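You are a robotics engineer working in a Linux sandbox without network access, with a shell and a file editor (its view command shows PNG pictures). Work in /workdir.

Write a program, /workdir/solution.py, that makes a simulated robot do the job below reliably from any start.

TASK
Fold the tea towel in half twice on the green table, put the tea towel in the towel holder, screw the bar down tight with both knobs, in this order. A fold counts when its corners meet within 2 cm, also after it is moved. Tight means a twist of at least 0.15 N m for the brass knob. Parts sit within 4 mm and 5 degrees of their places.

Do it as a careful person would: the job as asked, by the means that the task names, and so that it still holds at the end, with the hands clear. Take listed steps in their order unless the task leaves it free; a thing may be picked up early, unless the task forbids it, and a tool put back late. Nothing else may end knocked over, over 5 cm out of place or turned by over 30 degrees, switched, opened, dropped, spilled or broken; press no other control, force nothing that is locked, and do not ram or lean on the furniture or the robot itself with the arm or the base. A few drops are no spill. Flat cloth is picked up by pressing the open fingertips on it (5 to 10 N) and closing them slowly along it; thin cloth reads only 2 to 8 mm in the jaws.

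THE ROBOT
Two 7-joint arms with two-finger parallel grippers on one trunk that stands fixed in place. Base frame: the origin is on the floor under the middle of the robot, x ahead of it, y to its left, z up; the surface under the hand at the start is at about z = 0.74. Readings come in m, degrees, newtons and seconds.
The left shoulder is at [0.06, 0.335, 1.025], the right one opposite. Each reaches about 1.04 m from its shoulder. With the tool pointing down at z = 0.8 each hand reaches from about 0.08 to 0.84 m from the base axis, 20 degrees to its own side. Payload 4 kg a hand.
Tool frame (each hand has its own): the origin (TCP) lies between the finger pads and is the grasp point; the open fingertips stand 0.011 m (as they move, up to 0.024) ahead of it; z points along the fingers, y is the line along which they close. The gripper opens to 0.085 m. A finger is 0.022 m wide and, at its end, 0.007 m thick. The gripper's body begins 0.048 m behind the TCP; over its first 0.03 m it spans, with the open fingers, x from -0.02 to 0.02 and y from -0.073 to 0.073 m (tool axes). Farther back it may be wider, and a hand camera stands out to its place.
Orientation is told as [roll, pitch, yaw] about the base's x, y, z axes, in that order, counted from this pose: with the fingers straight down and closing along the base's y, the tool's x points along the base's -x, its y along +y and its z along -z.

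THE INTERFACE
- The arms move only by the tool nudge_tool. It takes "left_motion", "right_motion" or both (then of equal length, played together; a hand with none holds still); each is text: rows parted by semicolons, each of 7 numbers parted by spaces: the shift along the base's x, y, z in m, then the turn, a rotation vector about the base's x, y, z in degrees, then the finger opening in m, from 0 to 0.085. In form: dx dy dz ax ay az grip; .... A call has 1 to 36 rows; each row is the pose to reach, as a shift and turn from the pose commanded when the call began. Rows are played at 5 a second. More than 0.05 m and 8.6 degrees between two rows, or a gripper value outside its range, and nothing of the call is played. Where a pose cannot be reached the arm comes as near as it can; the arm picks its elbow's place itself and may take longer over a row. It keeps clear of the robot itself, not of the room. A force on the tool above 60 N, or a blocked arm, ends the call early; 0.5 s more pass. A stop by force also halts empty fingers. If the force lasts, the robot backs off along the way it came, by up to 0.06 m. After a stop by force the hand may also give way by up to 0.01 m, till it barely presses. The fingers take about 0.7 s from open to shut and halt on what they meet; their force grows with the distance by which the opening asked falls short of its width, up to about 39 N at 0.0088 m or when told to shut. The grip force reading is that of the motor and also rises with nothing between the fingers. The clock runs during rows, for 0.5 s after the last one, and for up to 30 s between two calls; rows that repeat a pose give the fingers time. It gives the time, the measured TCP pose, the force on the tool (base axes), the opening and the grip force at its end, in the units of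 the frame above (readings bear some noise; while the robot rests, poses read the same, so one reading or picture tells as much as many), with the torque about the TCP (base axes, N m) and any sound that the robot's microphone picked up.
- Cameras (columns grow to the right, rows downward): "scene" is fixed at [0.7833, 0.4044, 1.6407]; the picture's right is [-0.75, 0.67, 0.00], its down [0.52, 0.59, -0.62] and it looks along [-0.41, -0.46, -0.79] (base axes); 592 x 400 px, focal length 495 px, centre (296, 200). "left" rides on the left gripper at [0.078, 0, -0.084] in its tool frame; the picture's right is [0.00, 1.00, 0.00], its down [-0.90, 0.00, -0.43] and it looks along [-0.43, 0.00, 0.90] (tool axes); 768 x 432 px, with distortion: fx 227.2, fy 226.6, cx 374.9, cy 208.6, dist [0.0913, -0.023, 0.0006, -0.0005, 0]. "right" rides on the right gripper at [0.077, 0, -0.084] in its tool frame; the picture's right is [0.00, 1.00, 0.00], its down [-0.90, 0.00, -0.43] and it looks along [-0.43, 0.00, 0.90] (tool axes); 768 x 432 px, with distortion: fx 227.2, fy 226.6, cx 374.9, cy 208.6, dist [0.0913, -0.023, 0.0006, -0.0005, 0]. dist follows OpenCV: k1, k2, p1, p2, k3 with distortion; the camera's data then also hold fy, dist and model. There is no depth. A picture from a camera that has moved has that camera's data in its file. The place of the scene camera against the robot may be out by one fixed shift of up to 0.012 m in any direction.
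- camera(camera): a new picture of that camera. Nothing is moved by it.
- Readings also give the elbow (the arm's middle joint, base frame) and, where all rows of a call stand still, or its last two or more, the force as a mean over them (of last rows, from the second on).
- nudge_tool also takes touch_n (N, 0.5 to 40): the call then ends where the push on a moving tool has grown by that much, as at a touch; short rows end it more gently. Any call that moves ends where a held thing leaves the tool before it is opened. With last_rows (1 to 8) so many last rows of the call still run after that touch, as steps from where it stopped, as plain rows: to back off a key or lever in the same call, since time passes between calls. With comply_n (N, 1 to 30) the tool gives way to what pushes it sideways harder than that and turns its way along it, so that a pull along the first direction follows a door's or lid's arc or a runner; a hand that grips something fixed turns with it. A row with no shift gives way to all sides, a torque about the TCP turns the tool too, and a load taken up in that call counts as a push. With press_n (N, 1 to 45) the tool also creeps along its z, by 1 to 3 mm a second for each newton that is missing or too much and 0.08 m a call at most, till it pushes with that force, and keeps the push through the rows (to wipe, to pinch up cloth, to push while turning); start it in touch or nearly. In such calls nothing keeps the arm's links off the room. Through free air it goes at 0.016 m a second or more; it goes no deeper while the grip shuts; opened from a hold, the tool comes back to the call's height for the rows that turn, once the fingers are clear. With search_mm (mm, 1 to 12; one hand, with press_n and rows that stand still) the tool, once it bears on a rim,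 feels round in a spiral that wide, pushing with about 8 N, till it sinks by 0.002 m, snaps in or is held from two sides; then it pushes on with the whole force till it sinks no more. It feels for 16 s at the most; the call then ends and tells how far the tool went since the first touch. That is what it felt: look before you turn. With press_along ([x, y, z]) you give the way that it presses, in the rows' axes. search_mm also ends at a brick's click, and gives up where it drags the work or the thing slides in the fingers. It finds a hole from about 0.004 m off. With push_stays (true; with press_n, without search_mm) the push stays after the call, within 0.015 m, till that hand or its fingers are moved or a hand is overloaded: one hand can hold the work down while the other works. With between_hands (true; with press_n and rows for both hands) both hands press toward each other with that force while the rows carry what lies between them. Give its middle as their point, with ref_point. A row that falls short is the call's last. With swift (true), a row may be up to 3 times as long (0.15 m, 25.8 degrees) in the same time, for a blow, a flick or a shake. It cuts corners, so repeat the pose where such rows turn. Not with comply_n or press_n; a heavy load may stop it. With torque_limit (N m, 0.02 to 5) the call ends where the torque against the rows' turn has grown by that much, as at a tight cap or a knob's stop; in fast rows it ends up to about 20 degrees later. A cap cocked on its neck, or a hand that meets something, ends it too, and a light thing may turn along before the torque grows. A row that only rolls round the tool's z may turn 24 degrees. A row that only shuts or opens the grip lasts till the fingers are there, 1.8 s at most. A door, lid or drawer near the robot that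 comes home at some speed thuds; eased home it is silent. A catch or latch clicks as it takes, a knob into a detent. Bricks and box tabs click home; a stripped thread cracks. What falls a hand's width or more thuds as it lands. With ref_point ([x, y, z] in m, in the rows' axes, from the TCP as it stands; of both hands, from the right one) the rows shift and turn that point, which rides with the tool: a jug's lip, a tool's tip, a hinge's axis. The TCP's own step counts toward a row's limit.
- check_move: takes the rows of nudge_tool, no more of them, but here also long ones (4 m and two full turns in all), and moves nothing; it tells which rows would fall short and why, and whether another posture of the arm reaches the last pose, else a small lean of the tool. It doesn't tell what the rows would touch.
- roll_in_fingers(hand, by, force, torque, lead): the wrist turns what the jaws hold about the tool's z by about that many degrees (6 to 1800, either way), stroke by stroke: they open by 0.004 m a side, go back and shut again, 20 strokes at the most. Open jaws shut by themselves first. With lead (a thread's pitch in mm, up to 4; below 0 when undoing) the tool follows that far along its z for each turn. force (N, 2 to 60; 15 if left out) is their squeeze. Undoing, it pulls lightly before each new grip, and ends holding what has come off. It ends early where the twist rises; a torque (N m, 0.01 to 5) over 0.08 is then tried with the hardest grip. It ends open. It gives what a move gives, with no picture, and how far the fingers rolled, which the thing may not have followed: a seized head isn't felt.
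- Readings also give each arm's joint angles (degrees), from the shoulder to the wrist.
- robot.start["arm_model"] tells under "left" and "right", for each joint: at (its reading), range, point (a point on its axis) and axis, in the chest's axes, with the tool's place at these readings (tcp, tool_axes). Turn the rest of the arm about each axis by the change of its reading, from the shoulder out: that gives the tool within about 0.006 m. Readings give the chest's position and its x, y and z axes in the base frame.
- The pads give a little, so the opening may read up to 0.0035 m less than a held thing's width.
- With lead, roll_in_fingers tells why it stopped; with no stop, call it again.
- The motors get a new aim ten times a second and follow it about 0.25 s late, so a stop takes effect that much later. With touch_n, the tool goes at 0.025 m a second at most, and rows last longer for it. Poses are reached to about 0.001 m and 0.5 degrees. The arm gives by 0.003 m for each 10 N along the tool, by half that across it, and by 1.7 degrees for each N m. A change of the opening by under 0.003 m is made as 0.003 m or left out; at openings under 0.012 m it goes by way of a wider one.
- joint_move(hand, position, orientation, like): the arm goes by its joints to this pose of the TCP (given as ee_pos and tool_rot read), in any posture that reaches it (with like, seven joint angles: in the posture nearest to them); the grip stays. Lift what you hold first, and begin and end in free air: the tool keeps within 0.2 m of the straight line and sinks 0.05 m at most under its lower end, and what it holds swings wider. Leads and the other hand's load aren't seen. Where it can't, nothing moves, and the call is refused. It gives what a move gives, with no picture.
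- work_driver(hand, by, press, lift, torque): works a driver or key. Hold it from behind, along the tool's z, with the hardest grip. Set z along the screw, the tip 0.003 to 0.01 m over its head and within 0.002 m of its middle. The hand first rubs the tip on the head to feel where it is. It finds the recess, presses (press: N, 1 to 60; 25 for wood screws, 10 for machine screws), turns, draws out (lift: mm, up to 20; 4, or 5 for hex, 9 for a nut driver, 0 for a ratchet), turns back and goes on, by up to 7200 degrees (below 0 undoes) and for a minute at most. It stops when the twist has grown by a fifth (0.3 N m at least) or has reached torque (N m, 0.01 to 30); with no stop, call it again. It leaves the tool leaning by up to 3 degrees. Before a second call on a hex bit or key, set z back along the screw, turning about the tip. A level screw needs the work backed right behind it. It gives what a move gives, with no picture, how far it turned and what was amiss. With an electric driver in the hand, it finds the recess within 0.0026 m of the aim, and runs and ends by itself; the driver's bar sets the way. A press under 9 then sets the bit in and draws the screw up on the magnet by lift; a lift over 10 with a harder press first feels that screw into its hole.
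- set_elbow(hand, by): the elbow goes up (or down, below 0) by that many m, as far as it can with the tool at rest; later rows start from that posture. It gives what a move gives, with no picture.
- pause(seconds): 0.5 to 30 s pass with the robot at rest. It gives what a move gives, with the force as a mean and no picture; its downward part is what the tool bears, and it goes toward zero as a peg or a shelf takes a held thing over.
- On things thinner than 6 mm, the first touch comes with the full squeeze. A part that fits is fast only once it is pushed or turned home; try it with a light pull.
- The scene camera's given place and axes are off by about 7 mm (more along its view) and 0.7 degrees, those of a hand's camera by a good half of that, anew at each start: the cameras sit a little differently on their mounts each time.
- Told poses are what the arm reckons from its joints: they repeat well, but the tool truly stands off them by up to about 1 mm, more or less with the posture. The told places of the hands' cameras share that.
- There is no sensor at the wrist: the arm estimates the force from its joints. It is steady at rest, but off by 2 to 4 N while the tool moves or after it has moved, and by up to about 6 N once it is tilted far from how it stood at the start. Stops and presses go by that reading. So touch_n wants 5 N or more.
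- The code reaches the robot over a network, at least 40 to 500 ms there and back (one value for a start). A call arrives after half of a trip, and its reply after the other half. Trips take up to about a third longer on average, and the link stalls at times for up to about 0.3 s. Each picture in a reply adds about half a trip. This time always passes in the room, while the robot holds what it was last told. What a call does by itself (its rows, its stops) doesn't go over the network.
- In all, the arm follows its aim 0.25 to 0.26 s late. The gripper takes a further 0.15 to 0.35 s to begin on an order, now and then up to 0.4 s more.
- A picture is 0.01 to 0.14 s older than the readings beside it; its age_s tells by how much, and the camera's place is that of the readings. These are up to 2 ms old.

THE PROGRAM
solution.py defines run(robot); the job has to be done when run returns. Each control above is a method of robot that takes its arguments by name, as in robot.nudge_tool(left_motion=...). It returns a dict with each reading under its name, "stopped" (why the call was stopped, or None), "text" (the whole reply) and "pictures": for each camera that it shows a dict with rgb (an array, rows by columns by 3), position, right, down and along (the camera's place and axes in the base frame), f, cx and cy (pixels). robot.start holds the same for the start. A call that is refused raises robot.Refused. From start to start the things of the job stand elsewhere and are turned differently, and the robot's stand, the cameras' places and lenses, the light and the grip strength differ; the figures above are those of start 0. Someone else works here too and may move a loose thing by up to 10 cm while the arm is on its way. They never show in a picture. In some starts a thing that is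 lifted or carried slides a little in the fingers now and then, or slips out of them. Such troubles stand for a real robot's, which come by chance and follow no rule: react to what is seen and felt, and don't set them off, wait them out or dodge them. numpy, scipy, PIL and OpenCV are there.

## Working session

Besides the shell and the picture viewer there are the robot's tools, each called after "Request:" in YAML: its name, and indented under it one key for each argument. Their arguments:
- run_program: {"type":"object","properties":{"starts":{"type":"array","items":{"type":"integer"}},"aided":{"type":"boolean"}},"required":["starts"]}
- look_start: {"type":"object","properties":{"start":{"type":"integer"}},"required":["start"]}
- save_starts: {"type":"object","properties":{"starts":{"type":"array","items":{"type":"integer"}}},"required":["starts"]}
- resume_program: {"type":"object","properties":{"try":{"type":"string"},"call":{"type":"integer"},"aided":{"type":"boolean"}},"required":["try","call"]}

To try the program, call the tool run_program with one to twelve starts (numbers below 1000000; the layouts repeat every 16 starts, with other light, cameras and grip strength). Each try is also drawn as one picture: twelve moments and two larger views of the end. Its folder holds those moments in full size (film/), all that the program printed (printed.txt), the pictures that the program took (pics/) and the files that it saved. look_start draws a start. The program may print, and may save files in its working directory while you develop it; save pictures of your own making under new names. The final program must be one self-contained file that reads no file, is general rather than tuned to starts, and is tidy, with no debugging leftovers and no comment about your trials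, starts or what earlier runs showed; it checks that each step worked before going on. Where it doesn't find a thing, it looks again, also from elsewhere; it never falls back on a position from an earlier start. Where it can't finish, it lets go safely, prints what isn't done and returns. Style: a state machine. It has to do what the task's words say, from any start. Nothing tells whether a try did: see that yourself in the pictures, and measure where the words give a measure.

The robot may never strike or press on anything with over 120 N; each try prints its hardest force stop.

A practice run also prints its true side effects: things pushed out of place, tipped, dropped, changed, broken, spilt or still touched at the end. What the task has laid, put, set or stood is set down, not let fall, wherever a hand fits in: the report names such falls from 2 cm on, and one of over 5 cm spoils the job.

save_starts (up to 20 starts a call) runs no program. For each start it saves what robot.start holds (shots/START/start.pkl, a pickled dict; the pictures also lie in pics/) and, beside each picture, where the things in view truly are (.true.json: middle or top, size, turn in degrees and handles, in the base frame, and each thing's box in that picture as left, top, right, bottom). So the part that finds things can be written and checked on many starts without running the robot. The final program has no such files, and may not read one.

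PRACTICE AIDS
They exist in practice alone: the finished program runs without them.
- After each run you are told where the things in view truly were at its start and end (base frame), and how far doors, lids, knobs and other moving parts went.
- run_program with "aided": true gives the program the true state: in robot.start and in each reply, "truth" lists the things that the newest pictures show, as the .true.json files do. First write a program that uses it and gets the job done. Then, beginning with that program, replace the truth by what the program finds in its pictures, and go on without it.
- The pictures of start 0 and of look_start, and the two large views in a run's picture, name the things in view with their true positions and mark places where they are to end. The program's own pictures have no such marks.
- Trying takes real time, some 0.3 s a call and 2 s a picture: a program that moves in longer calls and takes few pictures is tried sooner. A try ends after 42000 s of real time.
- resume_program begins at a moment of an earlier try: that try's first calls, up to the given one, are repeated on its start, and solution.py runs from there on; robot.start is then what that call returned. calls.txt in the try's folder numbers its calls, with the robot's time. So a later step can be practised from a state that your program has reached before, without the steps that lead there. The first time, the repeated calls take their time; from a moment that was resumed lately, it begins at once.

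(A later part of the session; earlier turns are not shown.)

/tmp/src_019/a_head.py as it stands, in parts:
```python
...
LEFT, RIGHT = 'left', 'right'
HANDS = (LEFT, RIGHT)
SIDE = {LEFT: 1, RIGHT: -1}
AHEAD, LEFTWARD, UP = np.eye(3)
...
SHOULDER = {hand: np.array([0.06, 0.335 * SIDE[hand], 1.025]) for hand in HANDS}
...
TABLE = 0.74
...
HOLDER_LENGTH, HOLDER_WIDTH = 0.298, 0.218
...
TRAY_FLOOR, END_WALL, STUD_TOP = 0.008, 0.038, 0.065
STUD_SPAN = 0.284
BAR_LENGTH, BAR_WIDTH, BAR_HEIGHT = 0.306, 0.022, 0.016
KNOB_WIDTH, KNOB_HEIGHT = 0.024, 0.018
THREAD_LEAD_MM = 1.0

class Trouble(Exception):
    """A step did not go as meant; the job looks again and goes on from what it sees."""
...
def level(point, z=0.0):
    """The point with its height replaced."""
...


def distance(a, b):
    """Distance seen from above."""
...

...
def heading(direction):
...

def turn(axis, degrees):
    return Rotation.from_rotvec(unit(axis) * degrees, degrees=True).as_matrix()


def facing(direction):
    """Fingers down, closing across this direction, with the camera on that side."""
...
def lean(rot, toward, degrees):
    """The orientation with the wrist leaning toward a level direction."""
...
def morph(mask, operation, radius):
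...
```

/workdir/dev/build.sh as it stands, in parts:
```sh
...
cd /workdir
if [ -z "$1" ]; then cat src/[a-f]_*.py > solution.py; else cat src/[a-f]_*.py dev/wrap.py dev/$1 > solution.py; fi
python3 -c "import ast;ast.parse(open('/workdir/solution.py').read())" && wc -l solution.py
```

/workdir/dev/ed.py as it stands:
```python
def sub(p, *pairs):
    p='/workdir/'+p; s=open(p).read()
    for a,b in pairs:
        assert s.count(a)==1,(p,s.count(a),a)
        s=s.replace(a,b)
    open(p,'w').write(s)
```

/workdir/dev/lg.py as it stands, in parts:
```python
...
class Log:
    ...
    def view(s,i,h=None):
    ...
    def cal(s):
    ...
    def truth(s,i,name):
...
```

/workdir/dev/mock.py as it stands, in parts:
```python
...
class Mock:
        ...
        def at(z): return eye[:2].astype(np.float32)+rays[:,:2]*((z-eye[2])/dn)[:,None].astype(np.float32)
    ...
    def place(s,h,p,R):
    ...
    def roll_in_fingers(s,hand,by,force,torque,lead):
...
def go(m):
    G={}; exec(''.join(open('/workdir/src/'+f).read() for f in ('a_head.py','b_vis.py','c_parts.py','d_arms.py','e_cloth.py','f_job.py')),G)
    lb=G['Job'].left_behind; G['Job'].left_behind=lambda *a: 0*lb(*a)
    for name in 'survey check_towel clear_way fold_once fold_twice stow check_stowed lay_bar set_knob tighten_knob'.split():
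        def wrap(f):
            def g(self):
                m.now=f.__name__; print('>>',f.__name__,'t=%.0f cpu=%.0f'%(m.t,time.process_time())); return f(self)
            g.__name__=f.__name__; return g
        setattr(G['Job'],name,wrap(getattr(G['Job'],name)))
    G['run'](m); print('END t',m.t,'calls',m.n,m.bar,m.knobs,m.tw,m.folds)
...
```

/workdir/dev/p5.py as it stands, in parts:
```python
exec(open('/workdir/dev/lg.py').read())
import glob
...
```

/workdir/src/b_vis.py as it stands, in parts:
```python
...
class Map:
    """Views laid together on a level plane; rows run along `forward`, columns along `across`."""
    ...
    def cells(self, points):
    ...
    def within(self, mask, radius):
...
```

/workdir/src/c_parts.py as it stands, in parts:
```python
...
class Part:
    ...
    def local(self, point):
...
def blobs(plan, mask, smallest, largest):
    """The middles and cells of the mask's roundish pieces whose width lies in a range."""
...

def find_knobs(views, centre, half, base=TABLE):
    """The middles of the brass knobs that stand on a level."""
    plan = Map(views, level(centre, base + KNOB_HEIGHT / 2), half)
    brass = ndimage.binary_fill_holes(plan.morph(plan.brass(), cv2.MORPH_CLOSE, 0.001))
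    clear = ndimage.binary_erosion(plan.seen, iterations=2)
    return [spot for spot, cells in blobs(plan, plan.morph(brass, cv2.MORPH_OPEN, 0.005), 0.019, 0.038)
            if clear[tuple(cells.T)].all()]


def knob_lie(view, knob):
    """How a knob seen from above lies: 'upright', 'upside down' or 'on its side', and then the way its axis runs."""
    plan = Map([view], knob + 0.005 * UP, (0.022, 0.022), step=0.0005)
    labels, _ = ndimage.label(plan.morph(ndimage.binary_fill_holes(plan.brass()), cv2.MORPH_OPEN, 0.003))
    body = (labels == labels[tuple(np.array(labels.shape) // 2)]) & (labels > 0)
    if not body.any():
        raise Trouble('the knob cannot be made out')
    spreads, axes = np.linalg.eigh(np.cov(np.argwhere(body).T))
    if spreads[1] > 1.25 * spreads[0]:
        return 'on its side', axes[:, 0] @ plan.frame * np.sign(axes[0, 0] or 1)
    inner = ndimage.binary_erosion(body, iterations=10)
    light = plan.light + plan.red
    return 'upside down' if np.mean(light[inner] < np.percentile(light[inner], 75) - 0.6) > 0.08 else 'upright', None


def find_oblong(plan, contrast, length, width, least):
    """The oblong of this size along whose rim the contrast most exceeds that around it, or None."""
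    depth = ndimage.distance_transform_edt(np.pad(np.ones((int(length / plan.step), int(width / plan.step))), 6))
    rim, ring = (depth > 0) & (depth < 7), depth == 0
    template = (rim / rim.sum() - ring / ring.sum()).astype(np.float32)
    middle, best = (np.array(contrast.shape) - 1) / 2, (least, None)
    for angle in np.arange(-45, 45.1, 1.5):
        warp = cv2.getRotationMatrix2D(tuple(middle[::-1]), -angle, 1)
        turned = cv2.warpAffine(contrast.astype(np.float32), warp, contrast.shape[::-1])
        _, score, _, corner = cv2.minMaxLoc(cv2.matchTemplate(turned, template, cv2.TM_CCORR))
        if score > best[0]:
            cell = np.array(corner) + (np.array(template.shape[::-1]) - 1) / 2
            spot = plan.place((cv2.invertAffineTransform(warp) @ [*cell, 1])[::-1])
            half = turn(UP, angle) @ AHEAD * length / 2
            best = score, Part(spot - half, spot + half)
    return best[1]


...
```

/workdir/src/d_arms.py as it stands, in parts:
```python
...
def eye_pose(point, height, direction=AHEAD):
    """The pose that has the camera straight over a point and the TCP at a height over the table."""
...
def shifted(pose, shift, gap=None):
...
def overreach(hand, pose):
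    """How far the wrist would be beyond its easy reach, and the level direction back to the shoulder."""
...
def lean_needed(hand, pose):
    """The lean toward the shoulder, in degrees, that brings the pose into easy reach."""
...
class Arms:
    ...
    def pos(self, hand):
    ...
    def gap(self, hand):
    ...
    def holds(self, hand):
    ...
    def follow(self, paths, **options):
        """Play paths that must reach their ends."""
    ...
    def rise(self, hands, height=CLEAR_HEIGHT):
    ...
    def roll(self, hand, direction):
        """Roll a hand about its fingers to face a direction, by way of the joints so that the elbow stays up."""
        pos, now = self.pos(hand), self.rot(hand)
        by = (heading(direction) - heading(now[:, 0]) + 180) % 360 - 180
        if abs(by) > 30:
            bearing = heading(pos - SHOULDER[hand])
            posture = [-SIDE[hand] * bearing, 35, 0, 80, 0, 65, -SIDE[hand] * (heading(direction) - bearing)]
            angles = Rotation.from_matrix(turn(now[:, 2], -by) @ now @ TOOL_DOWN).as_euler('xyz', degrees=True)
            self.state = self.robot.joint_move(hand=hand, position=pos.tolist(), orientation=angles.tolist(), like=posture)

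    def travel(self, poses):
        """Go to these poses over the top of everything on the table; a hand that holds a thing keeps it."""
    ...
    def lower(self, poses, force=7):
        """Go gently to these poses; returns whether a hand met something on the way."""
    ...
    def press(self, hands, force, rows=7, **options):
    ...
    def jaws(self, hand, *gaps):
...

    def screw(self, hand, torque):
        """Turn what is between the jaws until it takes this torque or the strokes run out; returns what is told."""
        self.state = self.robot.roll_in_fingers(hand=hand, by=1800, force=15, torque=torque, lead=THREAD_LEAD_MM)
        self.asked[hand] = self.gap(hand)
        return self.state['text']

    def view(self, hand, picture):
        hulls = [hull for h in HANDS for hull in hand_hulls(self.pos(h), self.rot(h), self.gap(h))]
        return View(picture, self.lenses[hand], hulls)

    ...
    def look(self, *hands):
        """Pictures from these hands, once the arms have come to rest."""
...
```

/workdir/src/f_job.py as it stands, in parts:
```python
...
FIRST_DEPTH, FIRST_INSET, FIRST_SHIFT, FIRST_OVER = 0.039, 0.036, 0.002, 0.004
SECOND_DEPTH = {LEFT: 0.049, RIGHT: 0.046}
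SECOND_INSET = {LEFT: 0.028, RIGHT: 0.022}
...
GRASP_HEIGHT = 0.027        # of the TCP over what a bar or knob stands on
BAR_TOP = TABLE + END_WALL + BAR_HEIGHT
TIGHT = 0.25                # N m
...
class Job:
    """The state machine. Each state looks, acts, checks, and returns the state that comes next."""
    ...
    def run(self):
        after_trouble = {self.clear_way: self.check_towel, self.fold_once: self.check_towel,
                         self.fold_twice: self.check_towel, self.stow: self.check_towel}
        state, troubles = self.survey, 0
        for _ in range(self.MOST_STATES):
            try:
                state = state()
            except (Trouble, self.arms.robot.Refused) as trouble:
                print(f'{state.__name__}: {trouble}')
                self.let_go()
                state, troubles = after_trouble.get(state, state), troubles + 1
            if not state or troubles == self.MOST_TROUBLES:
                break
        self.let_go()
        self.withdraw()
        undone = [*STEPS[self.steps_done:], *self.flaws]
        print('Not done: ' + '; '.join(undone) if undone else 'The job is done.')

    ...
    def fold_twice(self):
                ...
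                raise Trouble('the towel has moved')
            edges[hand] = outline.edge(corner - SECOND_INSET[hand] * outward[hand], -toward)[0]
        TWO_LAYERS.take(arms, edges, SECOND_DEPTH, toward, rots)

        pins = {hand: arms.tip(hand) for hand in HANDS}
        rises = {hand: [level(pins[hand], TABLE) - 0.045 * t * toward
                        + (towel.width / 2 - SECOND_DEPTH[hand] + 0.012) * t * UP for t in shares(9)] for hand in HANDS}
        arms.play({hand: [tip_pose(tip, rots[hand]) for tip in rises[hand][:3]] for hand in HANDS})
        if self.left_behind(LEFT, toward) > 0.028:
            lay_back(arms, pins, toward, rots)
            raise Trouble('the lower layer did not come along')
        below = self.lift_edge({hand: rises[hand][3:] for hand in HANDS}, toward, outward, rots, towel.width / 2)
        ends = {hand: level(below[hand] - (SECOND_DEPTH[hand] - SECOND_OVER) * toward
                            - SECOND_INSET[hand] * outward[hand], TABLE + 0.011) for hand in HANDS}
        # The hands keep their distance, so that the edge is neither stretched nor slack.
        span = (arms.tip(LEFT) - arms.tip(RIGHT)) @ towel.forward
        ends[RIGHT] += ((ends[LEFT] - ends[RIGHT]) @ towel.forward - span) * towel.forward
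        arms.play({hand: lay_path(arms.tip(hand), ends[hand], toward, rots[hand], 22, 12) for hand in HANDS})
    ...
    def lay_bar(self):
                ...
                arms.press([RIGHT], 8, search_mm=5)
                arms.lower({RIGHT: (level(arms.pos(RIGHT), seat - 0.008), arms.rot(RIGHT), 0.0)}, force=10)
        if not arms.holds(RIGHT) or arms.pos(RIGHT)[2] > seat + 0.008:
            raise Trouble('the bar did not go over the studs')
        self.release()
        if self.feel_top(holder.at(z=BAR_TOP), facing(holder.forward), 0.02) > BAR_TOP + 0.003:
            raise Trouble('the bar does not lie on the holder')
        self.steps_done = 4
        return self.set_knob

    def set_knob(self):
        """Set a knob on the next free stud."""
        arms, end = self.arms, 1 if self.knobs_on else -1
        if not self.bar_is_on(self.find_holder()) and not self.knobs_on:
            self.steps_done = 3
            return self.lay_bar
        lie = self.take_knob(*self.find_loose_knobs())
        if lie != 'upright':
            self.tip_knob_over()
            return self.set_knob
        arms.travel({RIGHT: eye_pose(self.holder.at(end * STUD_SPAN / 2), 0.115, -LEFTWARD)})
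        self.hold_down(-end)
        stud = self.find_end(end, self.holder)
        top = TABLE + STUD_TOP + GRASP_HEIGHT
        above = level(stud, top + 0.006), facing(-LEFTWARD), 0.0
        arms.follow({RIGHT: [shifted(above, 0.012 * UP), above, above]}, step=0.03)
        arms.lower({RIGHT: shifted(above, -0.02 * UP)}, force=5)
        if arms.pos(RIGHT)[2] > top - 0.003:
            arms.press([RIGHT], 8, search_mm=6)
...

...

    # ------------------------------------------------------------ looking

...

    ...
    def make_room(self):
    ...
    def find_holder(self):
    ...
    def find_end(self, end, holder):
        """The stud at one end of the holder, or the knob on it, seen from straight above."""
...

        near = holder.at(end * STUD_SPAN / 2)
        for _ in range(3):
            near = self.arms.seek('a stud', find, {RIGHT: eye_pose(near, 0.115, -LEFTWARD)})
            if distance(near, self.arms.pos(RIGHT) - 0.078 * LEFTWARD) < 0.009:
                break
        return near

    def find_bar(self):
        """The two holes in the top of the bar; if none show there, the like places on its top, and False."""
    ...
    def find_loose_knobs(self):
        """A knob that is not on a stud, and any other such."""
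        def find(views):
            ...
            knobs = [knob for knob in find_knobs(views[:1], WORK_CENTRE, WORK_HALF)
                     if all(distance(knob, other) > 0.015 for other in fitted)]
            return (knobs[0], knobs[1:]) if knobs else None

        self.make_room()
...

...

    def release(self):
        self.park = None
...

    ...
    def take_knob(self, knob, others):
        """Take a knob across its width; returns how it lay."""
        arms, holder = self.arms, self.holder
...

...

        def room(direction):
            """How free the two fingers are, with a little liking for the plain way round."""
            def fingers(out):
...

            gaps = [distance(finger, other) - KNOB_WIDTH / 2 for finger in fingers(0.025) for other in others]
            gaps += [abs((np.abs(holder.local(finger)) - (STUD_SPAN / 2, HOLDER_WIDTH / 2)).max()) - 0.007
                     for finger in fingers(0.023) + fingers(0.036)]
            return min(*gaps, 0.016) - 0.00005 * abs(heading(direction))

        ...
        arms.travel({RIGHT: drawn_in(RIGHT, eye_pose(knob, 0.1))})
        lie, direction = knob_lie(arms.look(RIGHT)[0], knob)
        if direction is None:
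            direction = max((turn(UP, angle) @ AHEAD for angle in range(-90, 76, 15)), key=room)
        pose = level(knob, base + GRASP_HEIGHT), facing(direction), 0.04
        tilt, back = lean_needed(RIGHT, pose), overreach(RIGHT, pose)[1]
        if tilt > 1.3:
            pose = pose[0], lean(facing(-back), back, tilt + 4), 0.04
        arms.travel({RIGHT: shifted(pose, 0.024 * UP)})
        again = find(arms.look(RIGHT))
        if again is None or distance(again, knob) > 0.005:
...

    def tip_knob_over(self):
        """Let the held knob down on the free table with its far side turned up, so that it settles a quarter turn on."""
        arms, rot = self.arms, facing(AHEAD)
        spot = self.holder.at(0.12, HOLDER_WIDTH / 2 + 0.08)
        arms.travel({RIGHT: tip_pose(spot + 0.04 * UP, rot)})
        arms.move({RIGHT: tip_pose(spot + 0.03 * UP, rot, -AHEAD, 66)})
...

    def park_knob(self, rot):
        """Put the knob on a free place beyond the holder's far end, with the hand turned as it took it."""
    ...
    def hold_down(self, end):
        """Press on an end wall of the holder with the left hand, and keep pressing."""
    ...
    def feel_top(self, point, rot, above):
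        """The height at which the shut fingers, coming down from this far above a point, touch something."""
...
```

```bash
cd /workdir; cat > /tmp/e.py <<'E'
exec(open('/workdir/dev/ed.py').read())
s=open('src/c_parts.py').read()
a=s.index('def find_knobs'); b=s.index('def find_oblong')
new='''def find_knobs(views, centre, half, base=TABLE):
    """The middles of the brass knobs that stand on a level."""
    def stands_out(cells):
        """Wood in the shade can look like brass, but it is redder and much like the wood around it."""
        blob = np.zeros_like(brass)
        blob[tuple(cells.T)] = True
        ring = plan.seen & plan.within(blob, 0.008) & ~plan.within(blob, 0.003)
        return np.median(plan.blue[ring]) - np.median(plan.blue[blob]) > 2.5 * np.median(plan.red[blob]) - 0.25

    plan = Map(views, level(centre, base + KNOB_HEIGHT / 2), half)
    brass = ndimage.binary_fill_holes(plan.morph(plan.brass(), cv2.MORPH_CLOSE, 0.001))
    clear = ndimage.binary_erosion(plan.seen, iterations=2)
    return [spot for spot, cells in blobs(plan, plan.morph(brass, cv2.MORPH_OPEN, 0.005), 0.019, 0.038)
            if clear[tuple(cells.T)].all() and stands_out(cells)]


def knob_lie(view, knob):
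    """How far the top of a knob is tilted from straight up, and toward where, by its outline seen from above."""
    plan = Map([view], knob, (0.022, 0.022), step=0.0005)
    labels, _ = ndimage.label(plan.morph(ndimage.binary_fill_holes(plan.brass()), cv2.MORPH_OPEN, 0.002))
    body = (labels == labels[tuple(np.array(labels.shape) // 2)]) & (labels > 0)
    if not body.any():
        raise Trouble('the knob cannot be made out')
    ways = np.array([turn(UP, angle) @ AHEAD for angle in range(0, 360, 10)])
    extents = (plan.place(np.argwhere(body)) @ ways.T).max(axis=0)
    rims = np.concatenate([radius * ways + (height - KNOB_HEIGHT / 2) * UP for radius, height in KNOB_RIMS])

    def misfit(lie):
        """What is left of the difference in outline after a shift and an even swelling."""
        rays = knob + rims @ lean(np.eye(3), lie[1], lie[0]).T - view.place
        outline = view.place + rays * (knob - view.place)[2] / rays[:, 2:]
        return np.linalg.lstsq(ways + UP, extents - (outline @ ways.T).max(axis=0), rcond=None)[1][0]

    tilt, toward = min(((tilt, way) for tilt in KNOB_TILTS for way in ways), key=misfit)
    light = (plan.light + plan.red)[ndimage.binary_erosion(body, iterations=10)]
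    hole_shows = light.size and np.mean(light < np.percentile(light, 75) - 0.6) > 0.08
    return 180 if hole_shows and not tilt else tilt, toward


'''
open('src/c_parts.py','w').write(s[:a]+new+s[b:])
sub('src/a_head.py',("THREAD_LEAD_MM","KNOB_RIMS = (0.0088, 0.0), (0.0118, 0.005), (0.0118, 0.0165), (0.0103, 0.018)     # radius and height\nKNOB_TILTS = 0, 60, 90      # it stands, leans on its neck or lies on its side\nTHREAD_LEAD_MM"))
E
python3 /tmp/e.py
cat > /tmp/a.py <<'E'
exec(open('/workdir/dev/lg.py').read())
import glob
src=open('/workdir/src/c_parts.py').read(); a=src.index('def knob_lie'); b=src.index('def find_oblong')
exec(src[a:b].replace("    light = (plan","    global M; M=[round(1e3*np.sqrt(min(misfit((t,w)) for w in ways)/36),2) for t in KNOB_TILTS]\n    light = (plan"))
for r in sorted(glob.glob('/workdir/runs/023_*')):
    g=Log(r.split('/')[-1]).cal()
    for i in g.cams:
        if g.L[i][1]['camera']!=RIGHT or g.L[i][3]!='set_knob': continue
        v=g.view(i); T=g.truth(i,'brass knob') or []
        for t in T:
            c=np.array(t['centre'])
            if c[2]<.76 and (distance(c,v.place)<.015 or (t['tilt']>20 and distance(c,v.place)<.2)):
                k=find_knobs([v],c,(.05,.05))
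                if not k: continue
                k=min(k,key=lambda k:distance(k,c)); tl,tw=knob_lie(v,k)
                print(r[-7:],i,'off %.2f'%distance(c,v.place),'true',t['tilt'],t['yaw'],'->',tl,round(heading(tw)),M,'' if abs(tl-t['tilt'])<10 else 'WRONG')
E
python3 /tmp/a.py
```

```text
_start0 239 off 0.00 true 0 95.0 -> 0 0 [np.float64(0.13), np.float64(0.41), np.float64(1.05)] 
_start0 242 off 0.00 true 0 95.0 -> 0 0 [np.float64(0.14), np.float64(0.42), np.float64(1.03)] 
_start1 201 off 0.00 true 0 73.0 -> 0 0 [np.float64(0.15), np.float64(0.4), np.float64(1.03)] 
_start1 204 off 0.00 true 0 73.0 -> 0 0 [np.float64(0.14), np.float64(0.41), np.float64(1.01)] 
_start1 227 off 0.19 true 60 84.0 -> 60 170 [np.float64(1.34), np.float64(0.66), np.float64(0.88)] 
_start1 237 off 0.00 true 60 84.0 -> 60 170 [np.float64(0.52), np.float64(0.35), np.float64(0.85)] 
_start1 240 off 0.00 true 60 84.0 -> 60 170 [np.float64(0.53), np.float64(0.33), np.float64(0.91)] 
_start1 266 off 0.00 true 0 56.0 -> 0 0 [np.float64(0.12), np.float64(0.43), np.float64(1.05)] 
_start1 269 off 0.00 true 0 56.0 -> 0 0 [np.float64(0.16), np.float64(0.46), np.float64(1.04)] 
start10 254 off 0.01 true 0 84.0 -> 0 0 [np.float64(0.2), np.float64(0.41), np.float64(0.92)] 
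start10 257 off 0.01 true 0 84.0 -> 0 0 [np.float64(0.19), np.float64(0.43), np.float64(0.94)] 
start11 220 off 0.00 true 0 77.0 -> 0 0 [np.float64(0.12), np.float64(0.42), np.float64(1.04)] 
start11 223 off 0.00 true 0 77.0 -> 0 0 [np.float64(0.13), np.float64(0.42), np.float64(1.04)] 
_start2 261 off 0.01 true 0 75.0 -> 0 0 [np.float64(0.11), np.float64(0.4), np.float64(1.07)] 
_start2 264 off 0.01 true 0 75.0 -> 0 0 [np.float64(0.15), np.float64(0.4), np.float64(1.05)] 
_start3 199 off 0.00 true 0 83.0 -> 0 0 [np.float64(0.17), np.float64(0.41), np.float64(1.01)] 
_start3 202 off 0.00 true 0 83.0 -> 0 0 [np.float64(0.16), np.float64(0.44), np.float64(1.04)] 
_start3 232 off 0.11 true 180 54.0 -> 180 0 [np.float64(0.26), np.float64(0.27), np.float64(0.53)] 
_start3 238 off 0.09 true 180 54.0 -> 180 0 [np.float64(0.17), np.float64(0.33), np.float64(0.74)] 
_start3 242 off 0.00 true 180 54.0 -> 180 0 [np.float64(0.1), np.float64(0.42), np.float64(1.06)] 
_start3 245 off 0.00 true 180 54.0 -> 180 0 [np.float64(0.1), np.float64(0.43), np.float64(1.06)] 
_start3 249 off 0.08 true 180 54.0 -> 60 0 [np.float64(0.41), np.float64(0.34), np.float64(0.35)] WRONG
_start3 268 off 0.19 true 90 92.0 -> 90 -100 [np.float64(0.89), np.float64(0.74), np.float64(0.7)] 
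_start3 278 off 0.00 true 0 69.0 -> 0 0 [np.float64(0.13), np.float64(0.41), np.float64(1.06)] 
_start3 278 off 0.12 true 90 92.0 -> 90 0 [np.float64(0.48), np.float64(0.34), np.float64(0.24)] 
_start3 281 off 0.00 true 0 69.0 -> 0 0 [np.float64(0.16), np.float64(0.41), np.float64(1.05)] 
_start3 281 off 0.12 true 90 92.0 -> 90 0 [np.float64(0.47), np.float64(0.32), np.float64(0.24)] 
_start4 192 off 0.00 true 0 80.0 -> 0 0 [np.float64(0.14), np.float64(0.43), np.float64(1.04)] 
_start4 195 off 0.00 true 0 80.0 -> 0 0 [np.float64(0.15), np.float64(0.4), np.float64(1.02)] 
_start4 218 off 0.19 true 90 91.0 -> 60 90 [np.float64(1.32), np.float64(0.59), np.float64(1.31)] WRONG
_start4 228 off 0.00 true 0 66.0 -> 0 0 [np.float64(0.12), np.float64(0.43), np.float64(1.04)] 
_start4 231 off 0.00 true 0 66.0 -> 0 0 [np.float64(0.2), np.float64(0.42), np.float64(1.01)] 
_start5 228 off 0.00 true 0 94.0 -> 0 0 [np.float64(0.18), np.float64(0.45), np.float64(0.99)] 
_start5 231 off 0.01 true 0 94.0 -> 0 0 [np.float64(0.2), np.float64(0.45), np.float64(0.98)] 
_start5 253 off 0.12 true 180 176.0 -> 60 -140 [np.float64(0.27), np.float64(0.27), np.float64(0.48)] WRONG
_start5 256 off 0.11 true 180 176.0 -> 180 0 [np.float64(0.31), np.float64(0.31), np.float64(0.5)] 
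_start5 262 off 0.10 true 180 176.0 -> 180 0 [np.float64(0.29), np.float64(0.34), np.float64(0.7)] 
_start5 266 off 0.00 true 180 176.0 -> 180 0 [np.float64(0.2), np.float64(0.37), np.float64(1.01)] 
_start5 269 off 0.01 true 180 176.0 -> 180 0 [np.float64(0.17), np.float64(0.38), np.float64(1.03)] 
_start5 273 off 0.07 true 180 176.0 -> 90 -10 [np.float64(0.85), np.float64(0.65), np.float64(0.46)] WRONG
_start5 295 off 0.19 true 90 -92.0 -> 60 90 [np.float64(1.5), np.float64(0.75), np.float64(1.48)] WRONG
_start5 298 off 0.19 true 90 -92.0 -> 60 90 [np.float64(1.5), np.float64(0.72), np.float64(1.46)] WRONG
_start5 308 off 0.00 true 0 118.0 -> 0 0 [np.float64(0.19), np.float64(0.39), np.float64(1.0)] 
_start5 311 off 0.01 true 0 118.0 -> 0 0 [np.float64(0.22), np.float64(0.41), np.float64(1.01)] 
_start6 222 off 0.00 true 0 63.0 -> 0 0 [np.float64(0.18), np.float64(0.39), np.float64(1.02)] 
_start6 225 off 0.01 true 0 63.0 -> 0 0 [np.float64(0.16), np.float64(0.37), np.float64(1.02)] 
_start6 248 off 0.18 true 60 73.0 -> 60 -170 [np.float64(0.93), np.float64(0.49), np.float64(0.57)] 
_start6 258 off 0.00 true 60 73.0 -> 60 180 [np.float64(0.53), np.float64(0.31), np.float64(0.9)] 
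_start6 261 off 0.00 true 60 73.0 -> 60 180 [np.float64(0.47), np.float64(0.29), np.float64(0.91)] 
_start6 265 off 0.07 true 60 73.0 -> 60 180 [np.float64(1.21), np.float64(0.32), np.float64(1.05)] 
_start7 251 off 0.00 true 0 69.0 -> 0 0 [np.float64(0.12), np.float64(0.42), np.float64(1.06)] 
_start7 254 off 0.00 true 0 69.0 -> 0 0 [np.float64(0.14), np.float64(0.45), np.float64(1.06)] 
_start8 220 off 0.00 true 0 90.0 -> 0 0 [np.float64(0.14), np.float64(0.39), np.float64(1.03)] 
_start8 223 off 0.00 true 0 90.0 -> 0 0 [np.float64(0.14), np.float64(0.43), np.float64(1.02)] 
_start9 230 off 0.00 true 0 91.0 -> 0 0 [np.float64(0.17), np.float64(0.44), np.float64(1.03)] 
_start9 233 off 0.01 true 0 91.0 -> 0 0 [np.float64(0.16), np.float64(0.43), np.float64(1.02)] 
```

```bash
cd /workdir; cat > /tmp/e.py <<'E'
exec(open('/workdir/dev/ed.py').read())
sub('src/a_head.py',("def turn(axis","def wrapped(degrees):\n    return (degrees + 180) % 360 - 180\n\n\ndef turn(axis"))
sub('src/d_arms.py',
("by = (heading(direction) - heading(now[:, 0]) + 180) % 360 - 180","by = wrapped(heading(direction) - heading(now[:, 0]))"),
("-SIDE[hand] * (heading(direction) - bearing)]","-SIDE[hand] * wrapped(heading(direction) - bearing)]"),
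('''    def screw(self, hand, torque):
        """Turn what is between the jaws until it takes this torque or the strokes run out; returns what is told."""
        self.state = self.robot.roll_in_fingers(hand=hand, by=1800, force=15, torque=torque, lead=THREAD_LEAD_MM)
        self.asked[hand] = self.gap(hand)
        return self.state['text']
''','''    def screw(self, hand, way, until, **options):
        """Turn what is between the jaws on (way 1) or off (-1); returns whether the robot then tells these words."""
        for _ in range(4):
            self.state = self.robot.roll_in_fingers(hand=hand, by=1800 * way, lead=THREAD_LEAD_MM * way, **options)
            self.asked[hand] = self.gap(hand)
            if until in self.state['text'] or 'nothing' in self.state['text']:
                break
        return until in self.state['text']
'''))
s=open('src/f_job.py').read()
a=s.index('        lie = self.take_knob(*self.find_loose_knobs())'); b=s.index('    # ------------------------------------------------------------ looking')
s=s[:a]+'''        if self.take_knob(*self.find_loose_knobs()):
            self.tip_knob_over()
            return self.set_knob
        arms.travel({RIGHT: eye_pose(self.holder.at(end * STUD_SPAN / 2), 0.115, -LEFTWARD)})
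        self.check_grip()
        self.hold_down(-end)
        stud = self.find_end(end, self.holder)
        top = TABLE + STUD_TOP + GRASP_HEIGHT
        above = level(stud, top + 0.006), facing(-LEFTWARD), 0.0
        arms.follow({RIGHT: [shifted(above, 0.012 * UP), above, above]}, step=0.03)
        self.check_grip()
        arms.lower({RIGHT: shifted(above, -0.02 * UP)}, force=5)
        if arms.pos(RIGHT)[2] > top - 0.003:
            arms.press([RIGHT], 8, search_mm=6)
        self.check_grip()
        if distance(arms.pos(RIGHT), stud) > 0.007 or not 0.002 < top - arms.pos(RIGHT)[2] < 0.011:
            raise Trouble('the knob did not go onto the stud')
        self.park = None
        self.knobs_on.append(end)
        return self.tighten_knob

    def tighten_knob(self):
        """Screw the held knob down while the left hand keeps the holder from turning."""
        arms = self.arms
        tight = arms.screw(RIGHT, 1, 'twist at the wrist rose', force=15, torque=TIGHT)
        seated = level(arms.pos(RIGHT), BAR_TOP + KNOB_HEIGHT)
        self.release()
        if not tight or self.feel_top(seated, arms.rot(RIGHT), 0.015) > seated[2] + 0.003:
            raise Trouble('the knob is not down tight')
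        arms.rise(HANDS)
        self.steps_done = 4 + len(self.knobs_on)
        return self.set_knob if len(self.knobs_on) < 2 else None

    def take_knob_off(self):
        """Undo the knob that did not go down tight, so that it can be set anew."""
        arms, end, rot = self.arms, self.knobs_on[-1], facing(AHEAD)
        try:
            knob = self.find_holder().at(end * STUD_SPAN / 2, 0, BAR_TOP + GRASP_HEIGHT + 0.002)
        except Trouble:
            self.knobs_on.pop()
            return self.set_knob
        self.hold_down(-end)
        arms.travel({RIGHT: (knob + 0.025 * UP, rot, 0.04)})
        arms.lower({RIGHT: (knob, rot, 0.04)})
        if not arms.screw(RIGHT, -1, 'come off', force=30):
            raise Trouble('the knob does not come off')
        self.knobs_on.pop()
        arms.jaws(RIGHT, 0, 0)
        self.park = lambda: self.park_knob(rot)
        arms.rise(HANDS)
        self.park()
        return self.set_knob

'''+s[b:]
open('src/f_job.py','w').write(s)
sub('src/f_job.py',
("self.stow: self.check_towel}","self.stow: self.check_towel,\n                         self.tighten_knob: self.take_knob_off}"),
("> 0.028:\n            lay_back","> 0.018:\n            lay_back"),
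("SECOND_DEPTH = {LEFT: 0.049,","SECOND_DEPTH = {LEFT: 0.05,"),
('''"""A knob that is not on a stud, and any other such."""''','''"""Of the knobs that are not on a stud, the one nearest to the place for tipping, and any other."""'''),
('''                     if all(distance(knob, other) > 0.015 for other in fitted)]
''','''                     if all(distance(knob, other) > 0.015 for other in fitted)]
            knobs.sort(key=lambda knob: distance(knob, self.tipping_place()))
'''),
('''    def release(self):''','''    def check_grip(self):
        if not self.arms.holds(RIGHT):
            raise Trouble('the part slipped from the fingers')

    def release(self):'''),
('"""Take a knob across its width; returns how it lay."""','"""Take a knob across its width, with its top toward the camera if it lies; returns its tilt."""'),
('''        lie, direction = knob_lie(arms.look(RIGHT)[0], knob)
        if direction is None:
            direction = max((turn(UP, angle) @ AHEAD for angle in range(-90, 76, 15)), key=room)
        pose = level(knob, base + GRASP_HEIGHT), facing(direction), 0.04
        tilt, back = lean_needed(RIGHT, pose), overreach(RIGHT, pose)[1]
        if tilt > 1.3:
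            pose = pose[0], lean(facing(-back), back, tilt + 4), 0.04
''','''        tilt, toward = knob_lie(arms.look(RIGHT)[0], knob)
        bearing = heading(knob - SHOULDER[RIGHT])
        direction = turn(UP, bearing + np.clip(wrapped(heading(toward) - bearing), -160, 160)) @ AHEAD
        if tilt % 180 == 0 or room(direction) < 0:
            direction = max((turn(UP, angle) @ AHEAD for angle in range(-90, 76, 15)), key=room)
        pose = level(knob, base + GRASP_HEIGHT), facing(direction), 0.04
        slant, back = lean_needed(RIGHT, pose), overreach(RIGHT, pose)[1]
        if slant > 1.3:
            pose = pose[0], lean(facing(-back), back, slant + 4), 0.04
'''),
('''        if tilt > 1.3:
            raise Trouble('the knob stood too far away to be taken upright')
        return lie
''','''        if slant > 1.3:
            raise Trouble('the knob stood too far away to be taken upright')
        return tilt

    def tipping_place(self):
        return self.holder.at(0.12, HOLDER_WIDTH / 2 + 0.08)
'''),
('''        arms, rot = self.arms, facing(AHEAD)
        spot = self.holder.at(0.12, HOLDER_WIDTH / 2 + 0.08)
''','''        arms, spot, rot = self.arms, self.tipping_place(), facing(AHEAD)
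'''),
('''            gaps += [abs((np.abs''','''            gaps += [abs(holder.local(finger)[1]) - BAR_WIDTH / 2 - 0.007
                     for finger in fingers(0.023) + fingers(0.036) if base > TABLE]
            gaps += [abs((np.abs'''),
("- 0.00005 * abs(heading(direction))","- 0.00002 * abs(heading(direction))"),
)
E
python3 /tmp/e.py; grep -n "come off\|came off\|twist at the wrist" -r runs/*/printed.txt | head -5 | cut -c1-260; cat dev/mock.py | head -70
```

```text
runs/011_start0/printed.txt:35:   NOTE stopped: the twist at the wrist rose to the torque asked for
runs/011_start0/printed.txt:61:   NOTE stopped: the twist at the wrist rose to the torque asked for
runs/011_start2/printed.txt:39:   NOTE stopped: the twist at the wrist rose to the torque asked for
runs/011_start4/printed.txt:44:   NOTE stopped: the twist at the wrist rose to the torque asked for
runs/011_start4/printed.txt:70:   NOTE stopped: the twist at the wrist rose to the torque asked for
"""A crude kinematic stand-in, only to shake out programming errors."""
import numpy as np, cv2, pickle, sys, time
from scipy.spatial.transform import Rotation as Rot
TEX=np.load('/workdir/dev/tex.npy'); T=0.74
R0=np.diag([-1.,1,-1]); H=('left','right')
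def Rz(a): return Rot.from_euler('z',a,degrees=True).as_matrix()
def reach(g): return 0.0571*np.sqrt(1-((g/2-0.0049)/0.0571)**2)-0.0329
K=np.array([[227.2,0,374.9],[0,226.6,208.6],[0,0,1]]); D=np.array([0.0913,-0.023,0.0006,-0.0005,0])
uv=np.dstack(np.meshgrid(np.arange(768.),np.arange(432.))).reshape(-1,1,2)
RAYS=np.column_stack([cv2.undistortPointsIter(uv,K,D,None,None,(3,40,1e-7)).reshape(-1,2),np.ones(len(uv))]).astype(np.float32)
CAM=np.array([[0,1,0],[-np.cos(.445),0,-np.sin(.445)],[-np.sin(.445),0,np.cos(.445)]])
class Refused(Exception): pass
class Mock:
    Refused=Refused
    def __init__(s,hook=None,bar=(0.55,-0.11,3),knobs=((0.72,-0.12),(0.75,-0.2))):
        s.p={'left':np.array([0.4372,0.1425,1.0709]),'right':np.array([0.5515,-0.3809,1.0056])}
        s.R={h:R0.copy() for h in H}; s.g={h:0.085 for h in H}; s.q={'left':139.9,'right':-152.5}; s.t=0; s.hook=hook
        s.holder=np.array([0.515,-0.265]); s.bar=np.array([bar[0],bar[1],T]); s.baryaw=bar[2]
        s.knobs=[np.array([*k,T]) for k in knobs]; s.held={h:None for h in H}; s.turned={}
        s.folds=0; s.tw=np.array([0.585,0.08]); s.twz=T+0.001; s.n=0; s.lifted=False
        s.start=s.reply(pics=H)
    def size(s): return np.array([(0.437,0.313),(0.218,0.313),(0.218,0.156)][s.folds])
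    def render(s,h):
        eye=s.p[h]+s.R[h]@[0.078,0,-0.084]; ax=CAM@s.R[h].T; rays=RAYS@ax.astype(np.float32)
        col=np.zeros((len(rays),3),np.float32); dn=np.minimum(rays[:,2],-1e-3)
        def at(z): return eye[:2].astype(np.float32)+rays[:,:2]*((z-eye[2])/dn)[:,None].astype(np.float32)
        layers=[]
        def rect(c,half,z,colour,yaw=0): layers.append((z,'r',c,half,colour,yaw))
        def disc(c,r,z,colour): layers.append((z,'d',c,r,colour,0))
        wood=(.33,-.35,0); 
        rect(s.holder,(.149,.109),T+.008,wood)
        for e in (-1,1):
            for z in (.02,.03,.038): rect(s.holder+[e*.142,0],(.007,.109),T+z,wood)
            rect(s.holder+[0,e*.106],(.149,.003),T+.02,wood)
            for z in (.04,.046,.055,.06,.065): disc(s.holder+[e*.142,0],.0028,T+z,(.13,.03,0))
        rect(s.bar[:2],(.153,.011),s.bar[2]+.016,(.45,-.2,-.9),s.baryaw)
        for e in (-1,1): disc(s.bar[:2]+(Rz(s.baryaw)@[e*.142,0,0])[:2],.0035,s.bar[2]+.0161,(.1,0,-2.5))
        for k in s.knobs:
            for z in (.002,.009,.018): disc(k[:2],.012,k[2]+z,(.4,-1.4,-.2))
        layers.append((s.twz,'t',s.tw,s.size()/2,None,0))
        for z,kind,c,half,colour,yaw in sorted(layers,key=lambda l:l[0]):
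            if z>eye[2]-0.02: continue
            d=(at(z)-np.float32(c))@Rz(yaw)[:2,:2].astype(np.float32)
            m=(np.hypot(*d.T)<half) if kind=='d' else (np.abs(d)<np.float32(half)).all(1)
            if kind=='t':
                u=(d[m]+half)*1000
                if s.folds==1: u=np.column_stack([218-u[:,0],u[:,1]])
                if s.folds==2: u=np.column_stack([218+u[:,0],156-u[:,1]])
                col[m]=TEX[np.clip(u[:,0],0,TEX.shape[0]-1).round().astype(int),np.clip(u[:,1],0,TEX.shape[1]-1).round().astype(int)]
            else: col[m]=colour
        G=np.exp(col[:,2])*130; im=np.column_stack([G*np.exp(col[:,0]-.17),G,G*np.exp(col[:,1]-.06)])-4
        return dict(rgb=np.clip(im,0,255).astype(np.uint8).reshape(432,768,3),position=eye,right=ax[0],down=ax[1],along=ax[2],f=227.2,fy=226.6,cx=374.9,cy=208.6,dist=D)
    def reply(s,stopped=None,pics=(),text=''):
        o=dict(stopped=stopped,text=text,time_s=s.t,pictures={h:s.render(h) for h in pics})
        for h in H:
            o[h+'_ee_pos']=s.p[h].tolist(); o[h+'_tool_rot']=Rot.from_matrix(s.R[h]@R0).as_euler('xyz',degrees=True).tolist()
            o[h+'_finger_gap']=s.g[h]; o[h+'_joint angles']=[0]*6+[s.q[h]]; o[h+'_ft_force']=[0,0,0]
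        s.n+=1
        if s.hook and hasattr(s,'start'): s.hook(s)
        return o
    def camera(s,camera): s.t+=.3; return {k:v for k,v in s.reply(pics=(camera,)).items() if k in ('pictures','text','stopped')}
    def joint_move(s,hand,position,orientation,like):
        s.t+=2; s.q[hand]=0; s.place(hand,np.array(position),Rot.from_euler('xyz',orientation,degrees=True).as_matrix()@R0); s.q[hand]=like[6]; assert abs(like[6])<175,like
        return s.reply()
    def pause(s,seconds): s.t+=seconds; return s.reply()
    def floor(s,h):
        """lowest TCP z here"""
        p=s.p[h]; tip=p+s.R[h][:,2]*reach(s.g[h]); d=tip[:2]-s.holder; z=T+0.001; held=s.held[h]
        stud=min(np.hypot(*(p[:2]-s.holder-[e*.142,0])) for e in (-1,1))
        if held=='bar':
```

```bash
cd /workdir; cat > /tmp/e.py <<'E'
exec(open('/workdir/dev/ed.py').read())
s=open('src/d_arms.py').read(); a=s.index('    def screw('); b=s.index('    def view(')
open('src/d_arms.py','w').write(s[:a]+'''    def screw(self, hand, way, **options):
        """Turn what is between the jaws on (way 1) or off (-1) by up to five turns; returns what is told."""
        self.state = self.robot.roll_in_fingers(hand=hand, by=1800 * way, lead=THREAD_LEAD_MM * way, **options)
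        self.asked[hand] = self.gap(hand)
        return self.state['text']

'''+s[b:])
sub('src/f_job.py',
('''        tight = arms.screw(RIGHT, 1, 'twist at the wrist rose', force=15, torque=TIGHT)
''','''        for _ in range(4):
            told = arms.screw(RIGHT, 1, force=15, torque=TIGHT)
            tight = 'twist at the wrist rose' in told
            if tight or 'nothing' in told:
                break
'''),
('''        if not arms.screw(RIGHT, -1, 'come off', force=30):
            raise Trouble('the knob does not come off')
''','''        for _ in range(3):
            arms.screw(RIGHT, -1, force=30)
            if arms.gap(RIGHT) < KNOB_WIDTH + 0.002:
                break
        else:
            raise Trouble('the knob does not come off')
'''))
sub('dev/wrap.py',("set_knob tighten_knob'.split()","set_knob tighten_knob take_knob_off'.split()"))
E
python3 /tmp/e.py
cat > dev/x2.py <<'E'
def setup(v, P):
    global knob_lie
    print('variant', v)
    lie = knob_lie
    def knob_lie(view, knob):
        r = lie(view, knob); print('   LIE', r[0], round(heading(r[1])), [(t['centre'], t.get('tilt'), t.get('yaw')) for t in P.truth['brass knob'] if distance(t['centre'], knob) < .02])
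        return r
    def drop(job, place, rot):
        a = job.arms
        a.travel({RIGHT: (place, rot, 0.0)}); job.park = None
        a.jaws(RIGHT, .045, .045, .045, .045)
        raise Trouble('TEST DROP')
    take, left = Job.take_knob, {0: True, 1: True}
    def take_knob(self, *a):
        tilt = take(self, *a); n = len(self.knobs_on); H = self.holder; arms = self.arms
        if P.where == 'set_knob' and not tilt and left[n]:
            left[n] = False
            if n == 0:
                place = [arms.pos(RIGHT), H.at(.15, .05, .85), H.at(.06, .05, .85), H.at(.1, .004, .85)][v % 4]
                drop(self, place, facing(turn(UP, -45) @ AHEAD))
            d = turn(UP, [-80, -30, 20, 70][v % 4]) @ AHEAD
            arms.travel({RIGHT: (H.at(.2, .12, .85), facing(d), 0.0)})
            drop(self, H.at(.2, .12, .785), lean(facing(d), -d, 50 + 4 * (v % 3)))
        return tilt
    Job.take_knob = take_knob
    tb, once = Job.take_bar, [v % 3 > 0]
    def take_bar(self, *a):
        r = tb(self, *a); H = self.holder
        if P.where == 'lay_bar' and once[0]:
            once[0] = False; self.make_room()
            if v % 3 == 1:
                self.arms.travel({RIGHT: (H.at(.03, .2, .85), facing(H.forward), 0.0)})
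                drop(self, H.at(.03, .2, .785), lean(facing(H.forward), -H.left, 50))
            drop(self, H.at(.02, [.11, .07][v % 2], .85), facing(H.forward))
        return r
    Job.take_bar = take_bar
    tk, undo = Job.tighten_knob, [v % 3 == 0]
    def tighten_knob(self):
        r = tk(self)
        if undo[0]:
            undo[0] = False; self.steps_done -= 1; raise Trouble('TEST UNDO')
        return r
    Job.tighten_knob = tighten_knob
    return None
E
python3 dev/mock.py 2>&1 | tail -8; dev/build.sh x2.py
```

```text
After step 3 the left corners are 1 mm apart.
>> lay_bar t=157 cpu=74
>> set_knob t=197 cpu=87
>> tighten_knob t=245 cpu=104
>> set_knob t=463 cpu=104
>> tighten_knob t=507 cpu=121
The job is done.
END t 730.7999999999979 calls 267 [ 0.51491 -0.26479  0.778  ] [array([ 0.37306   , -0.26458   ,  0.79400063]), array([ 0.65701, -0.26485,  0.794  ])] [ 0.51466 -0.25916] 2
1673 solution.py
```

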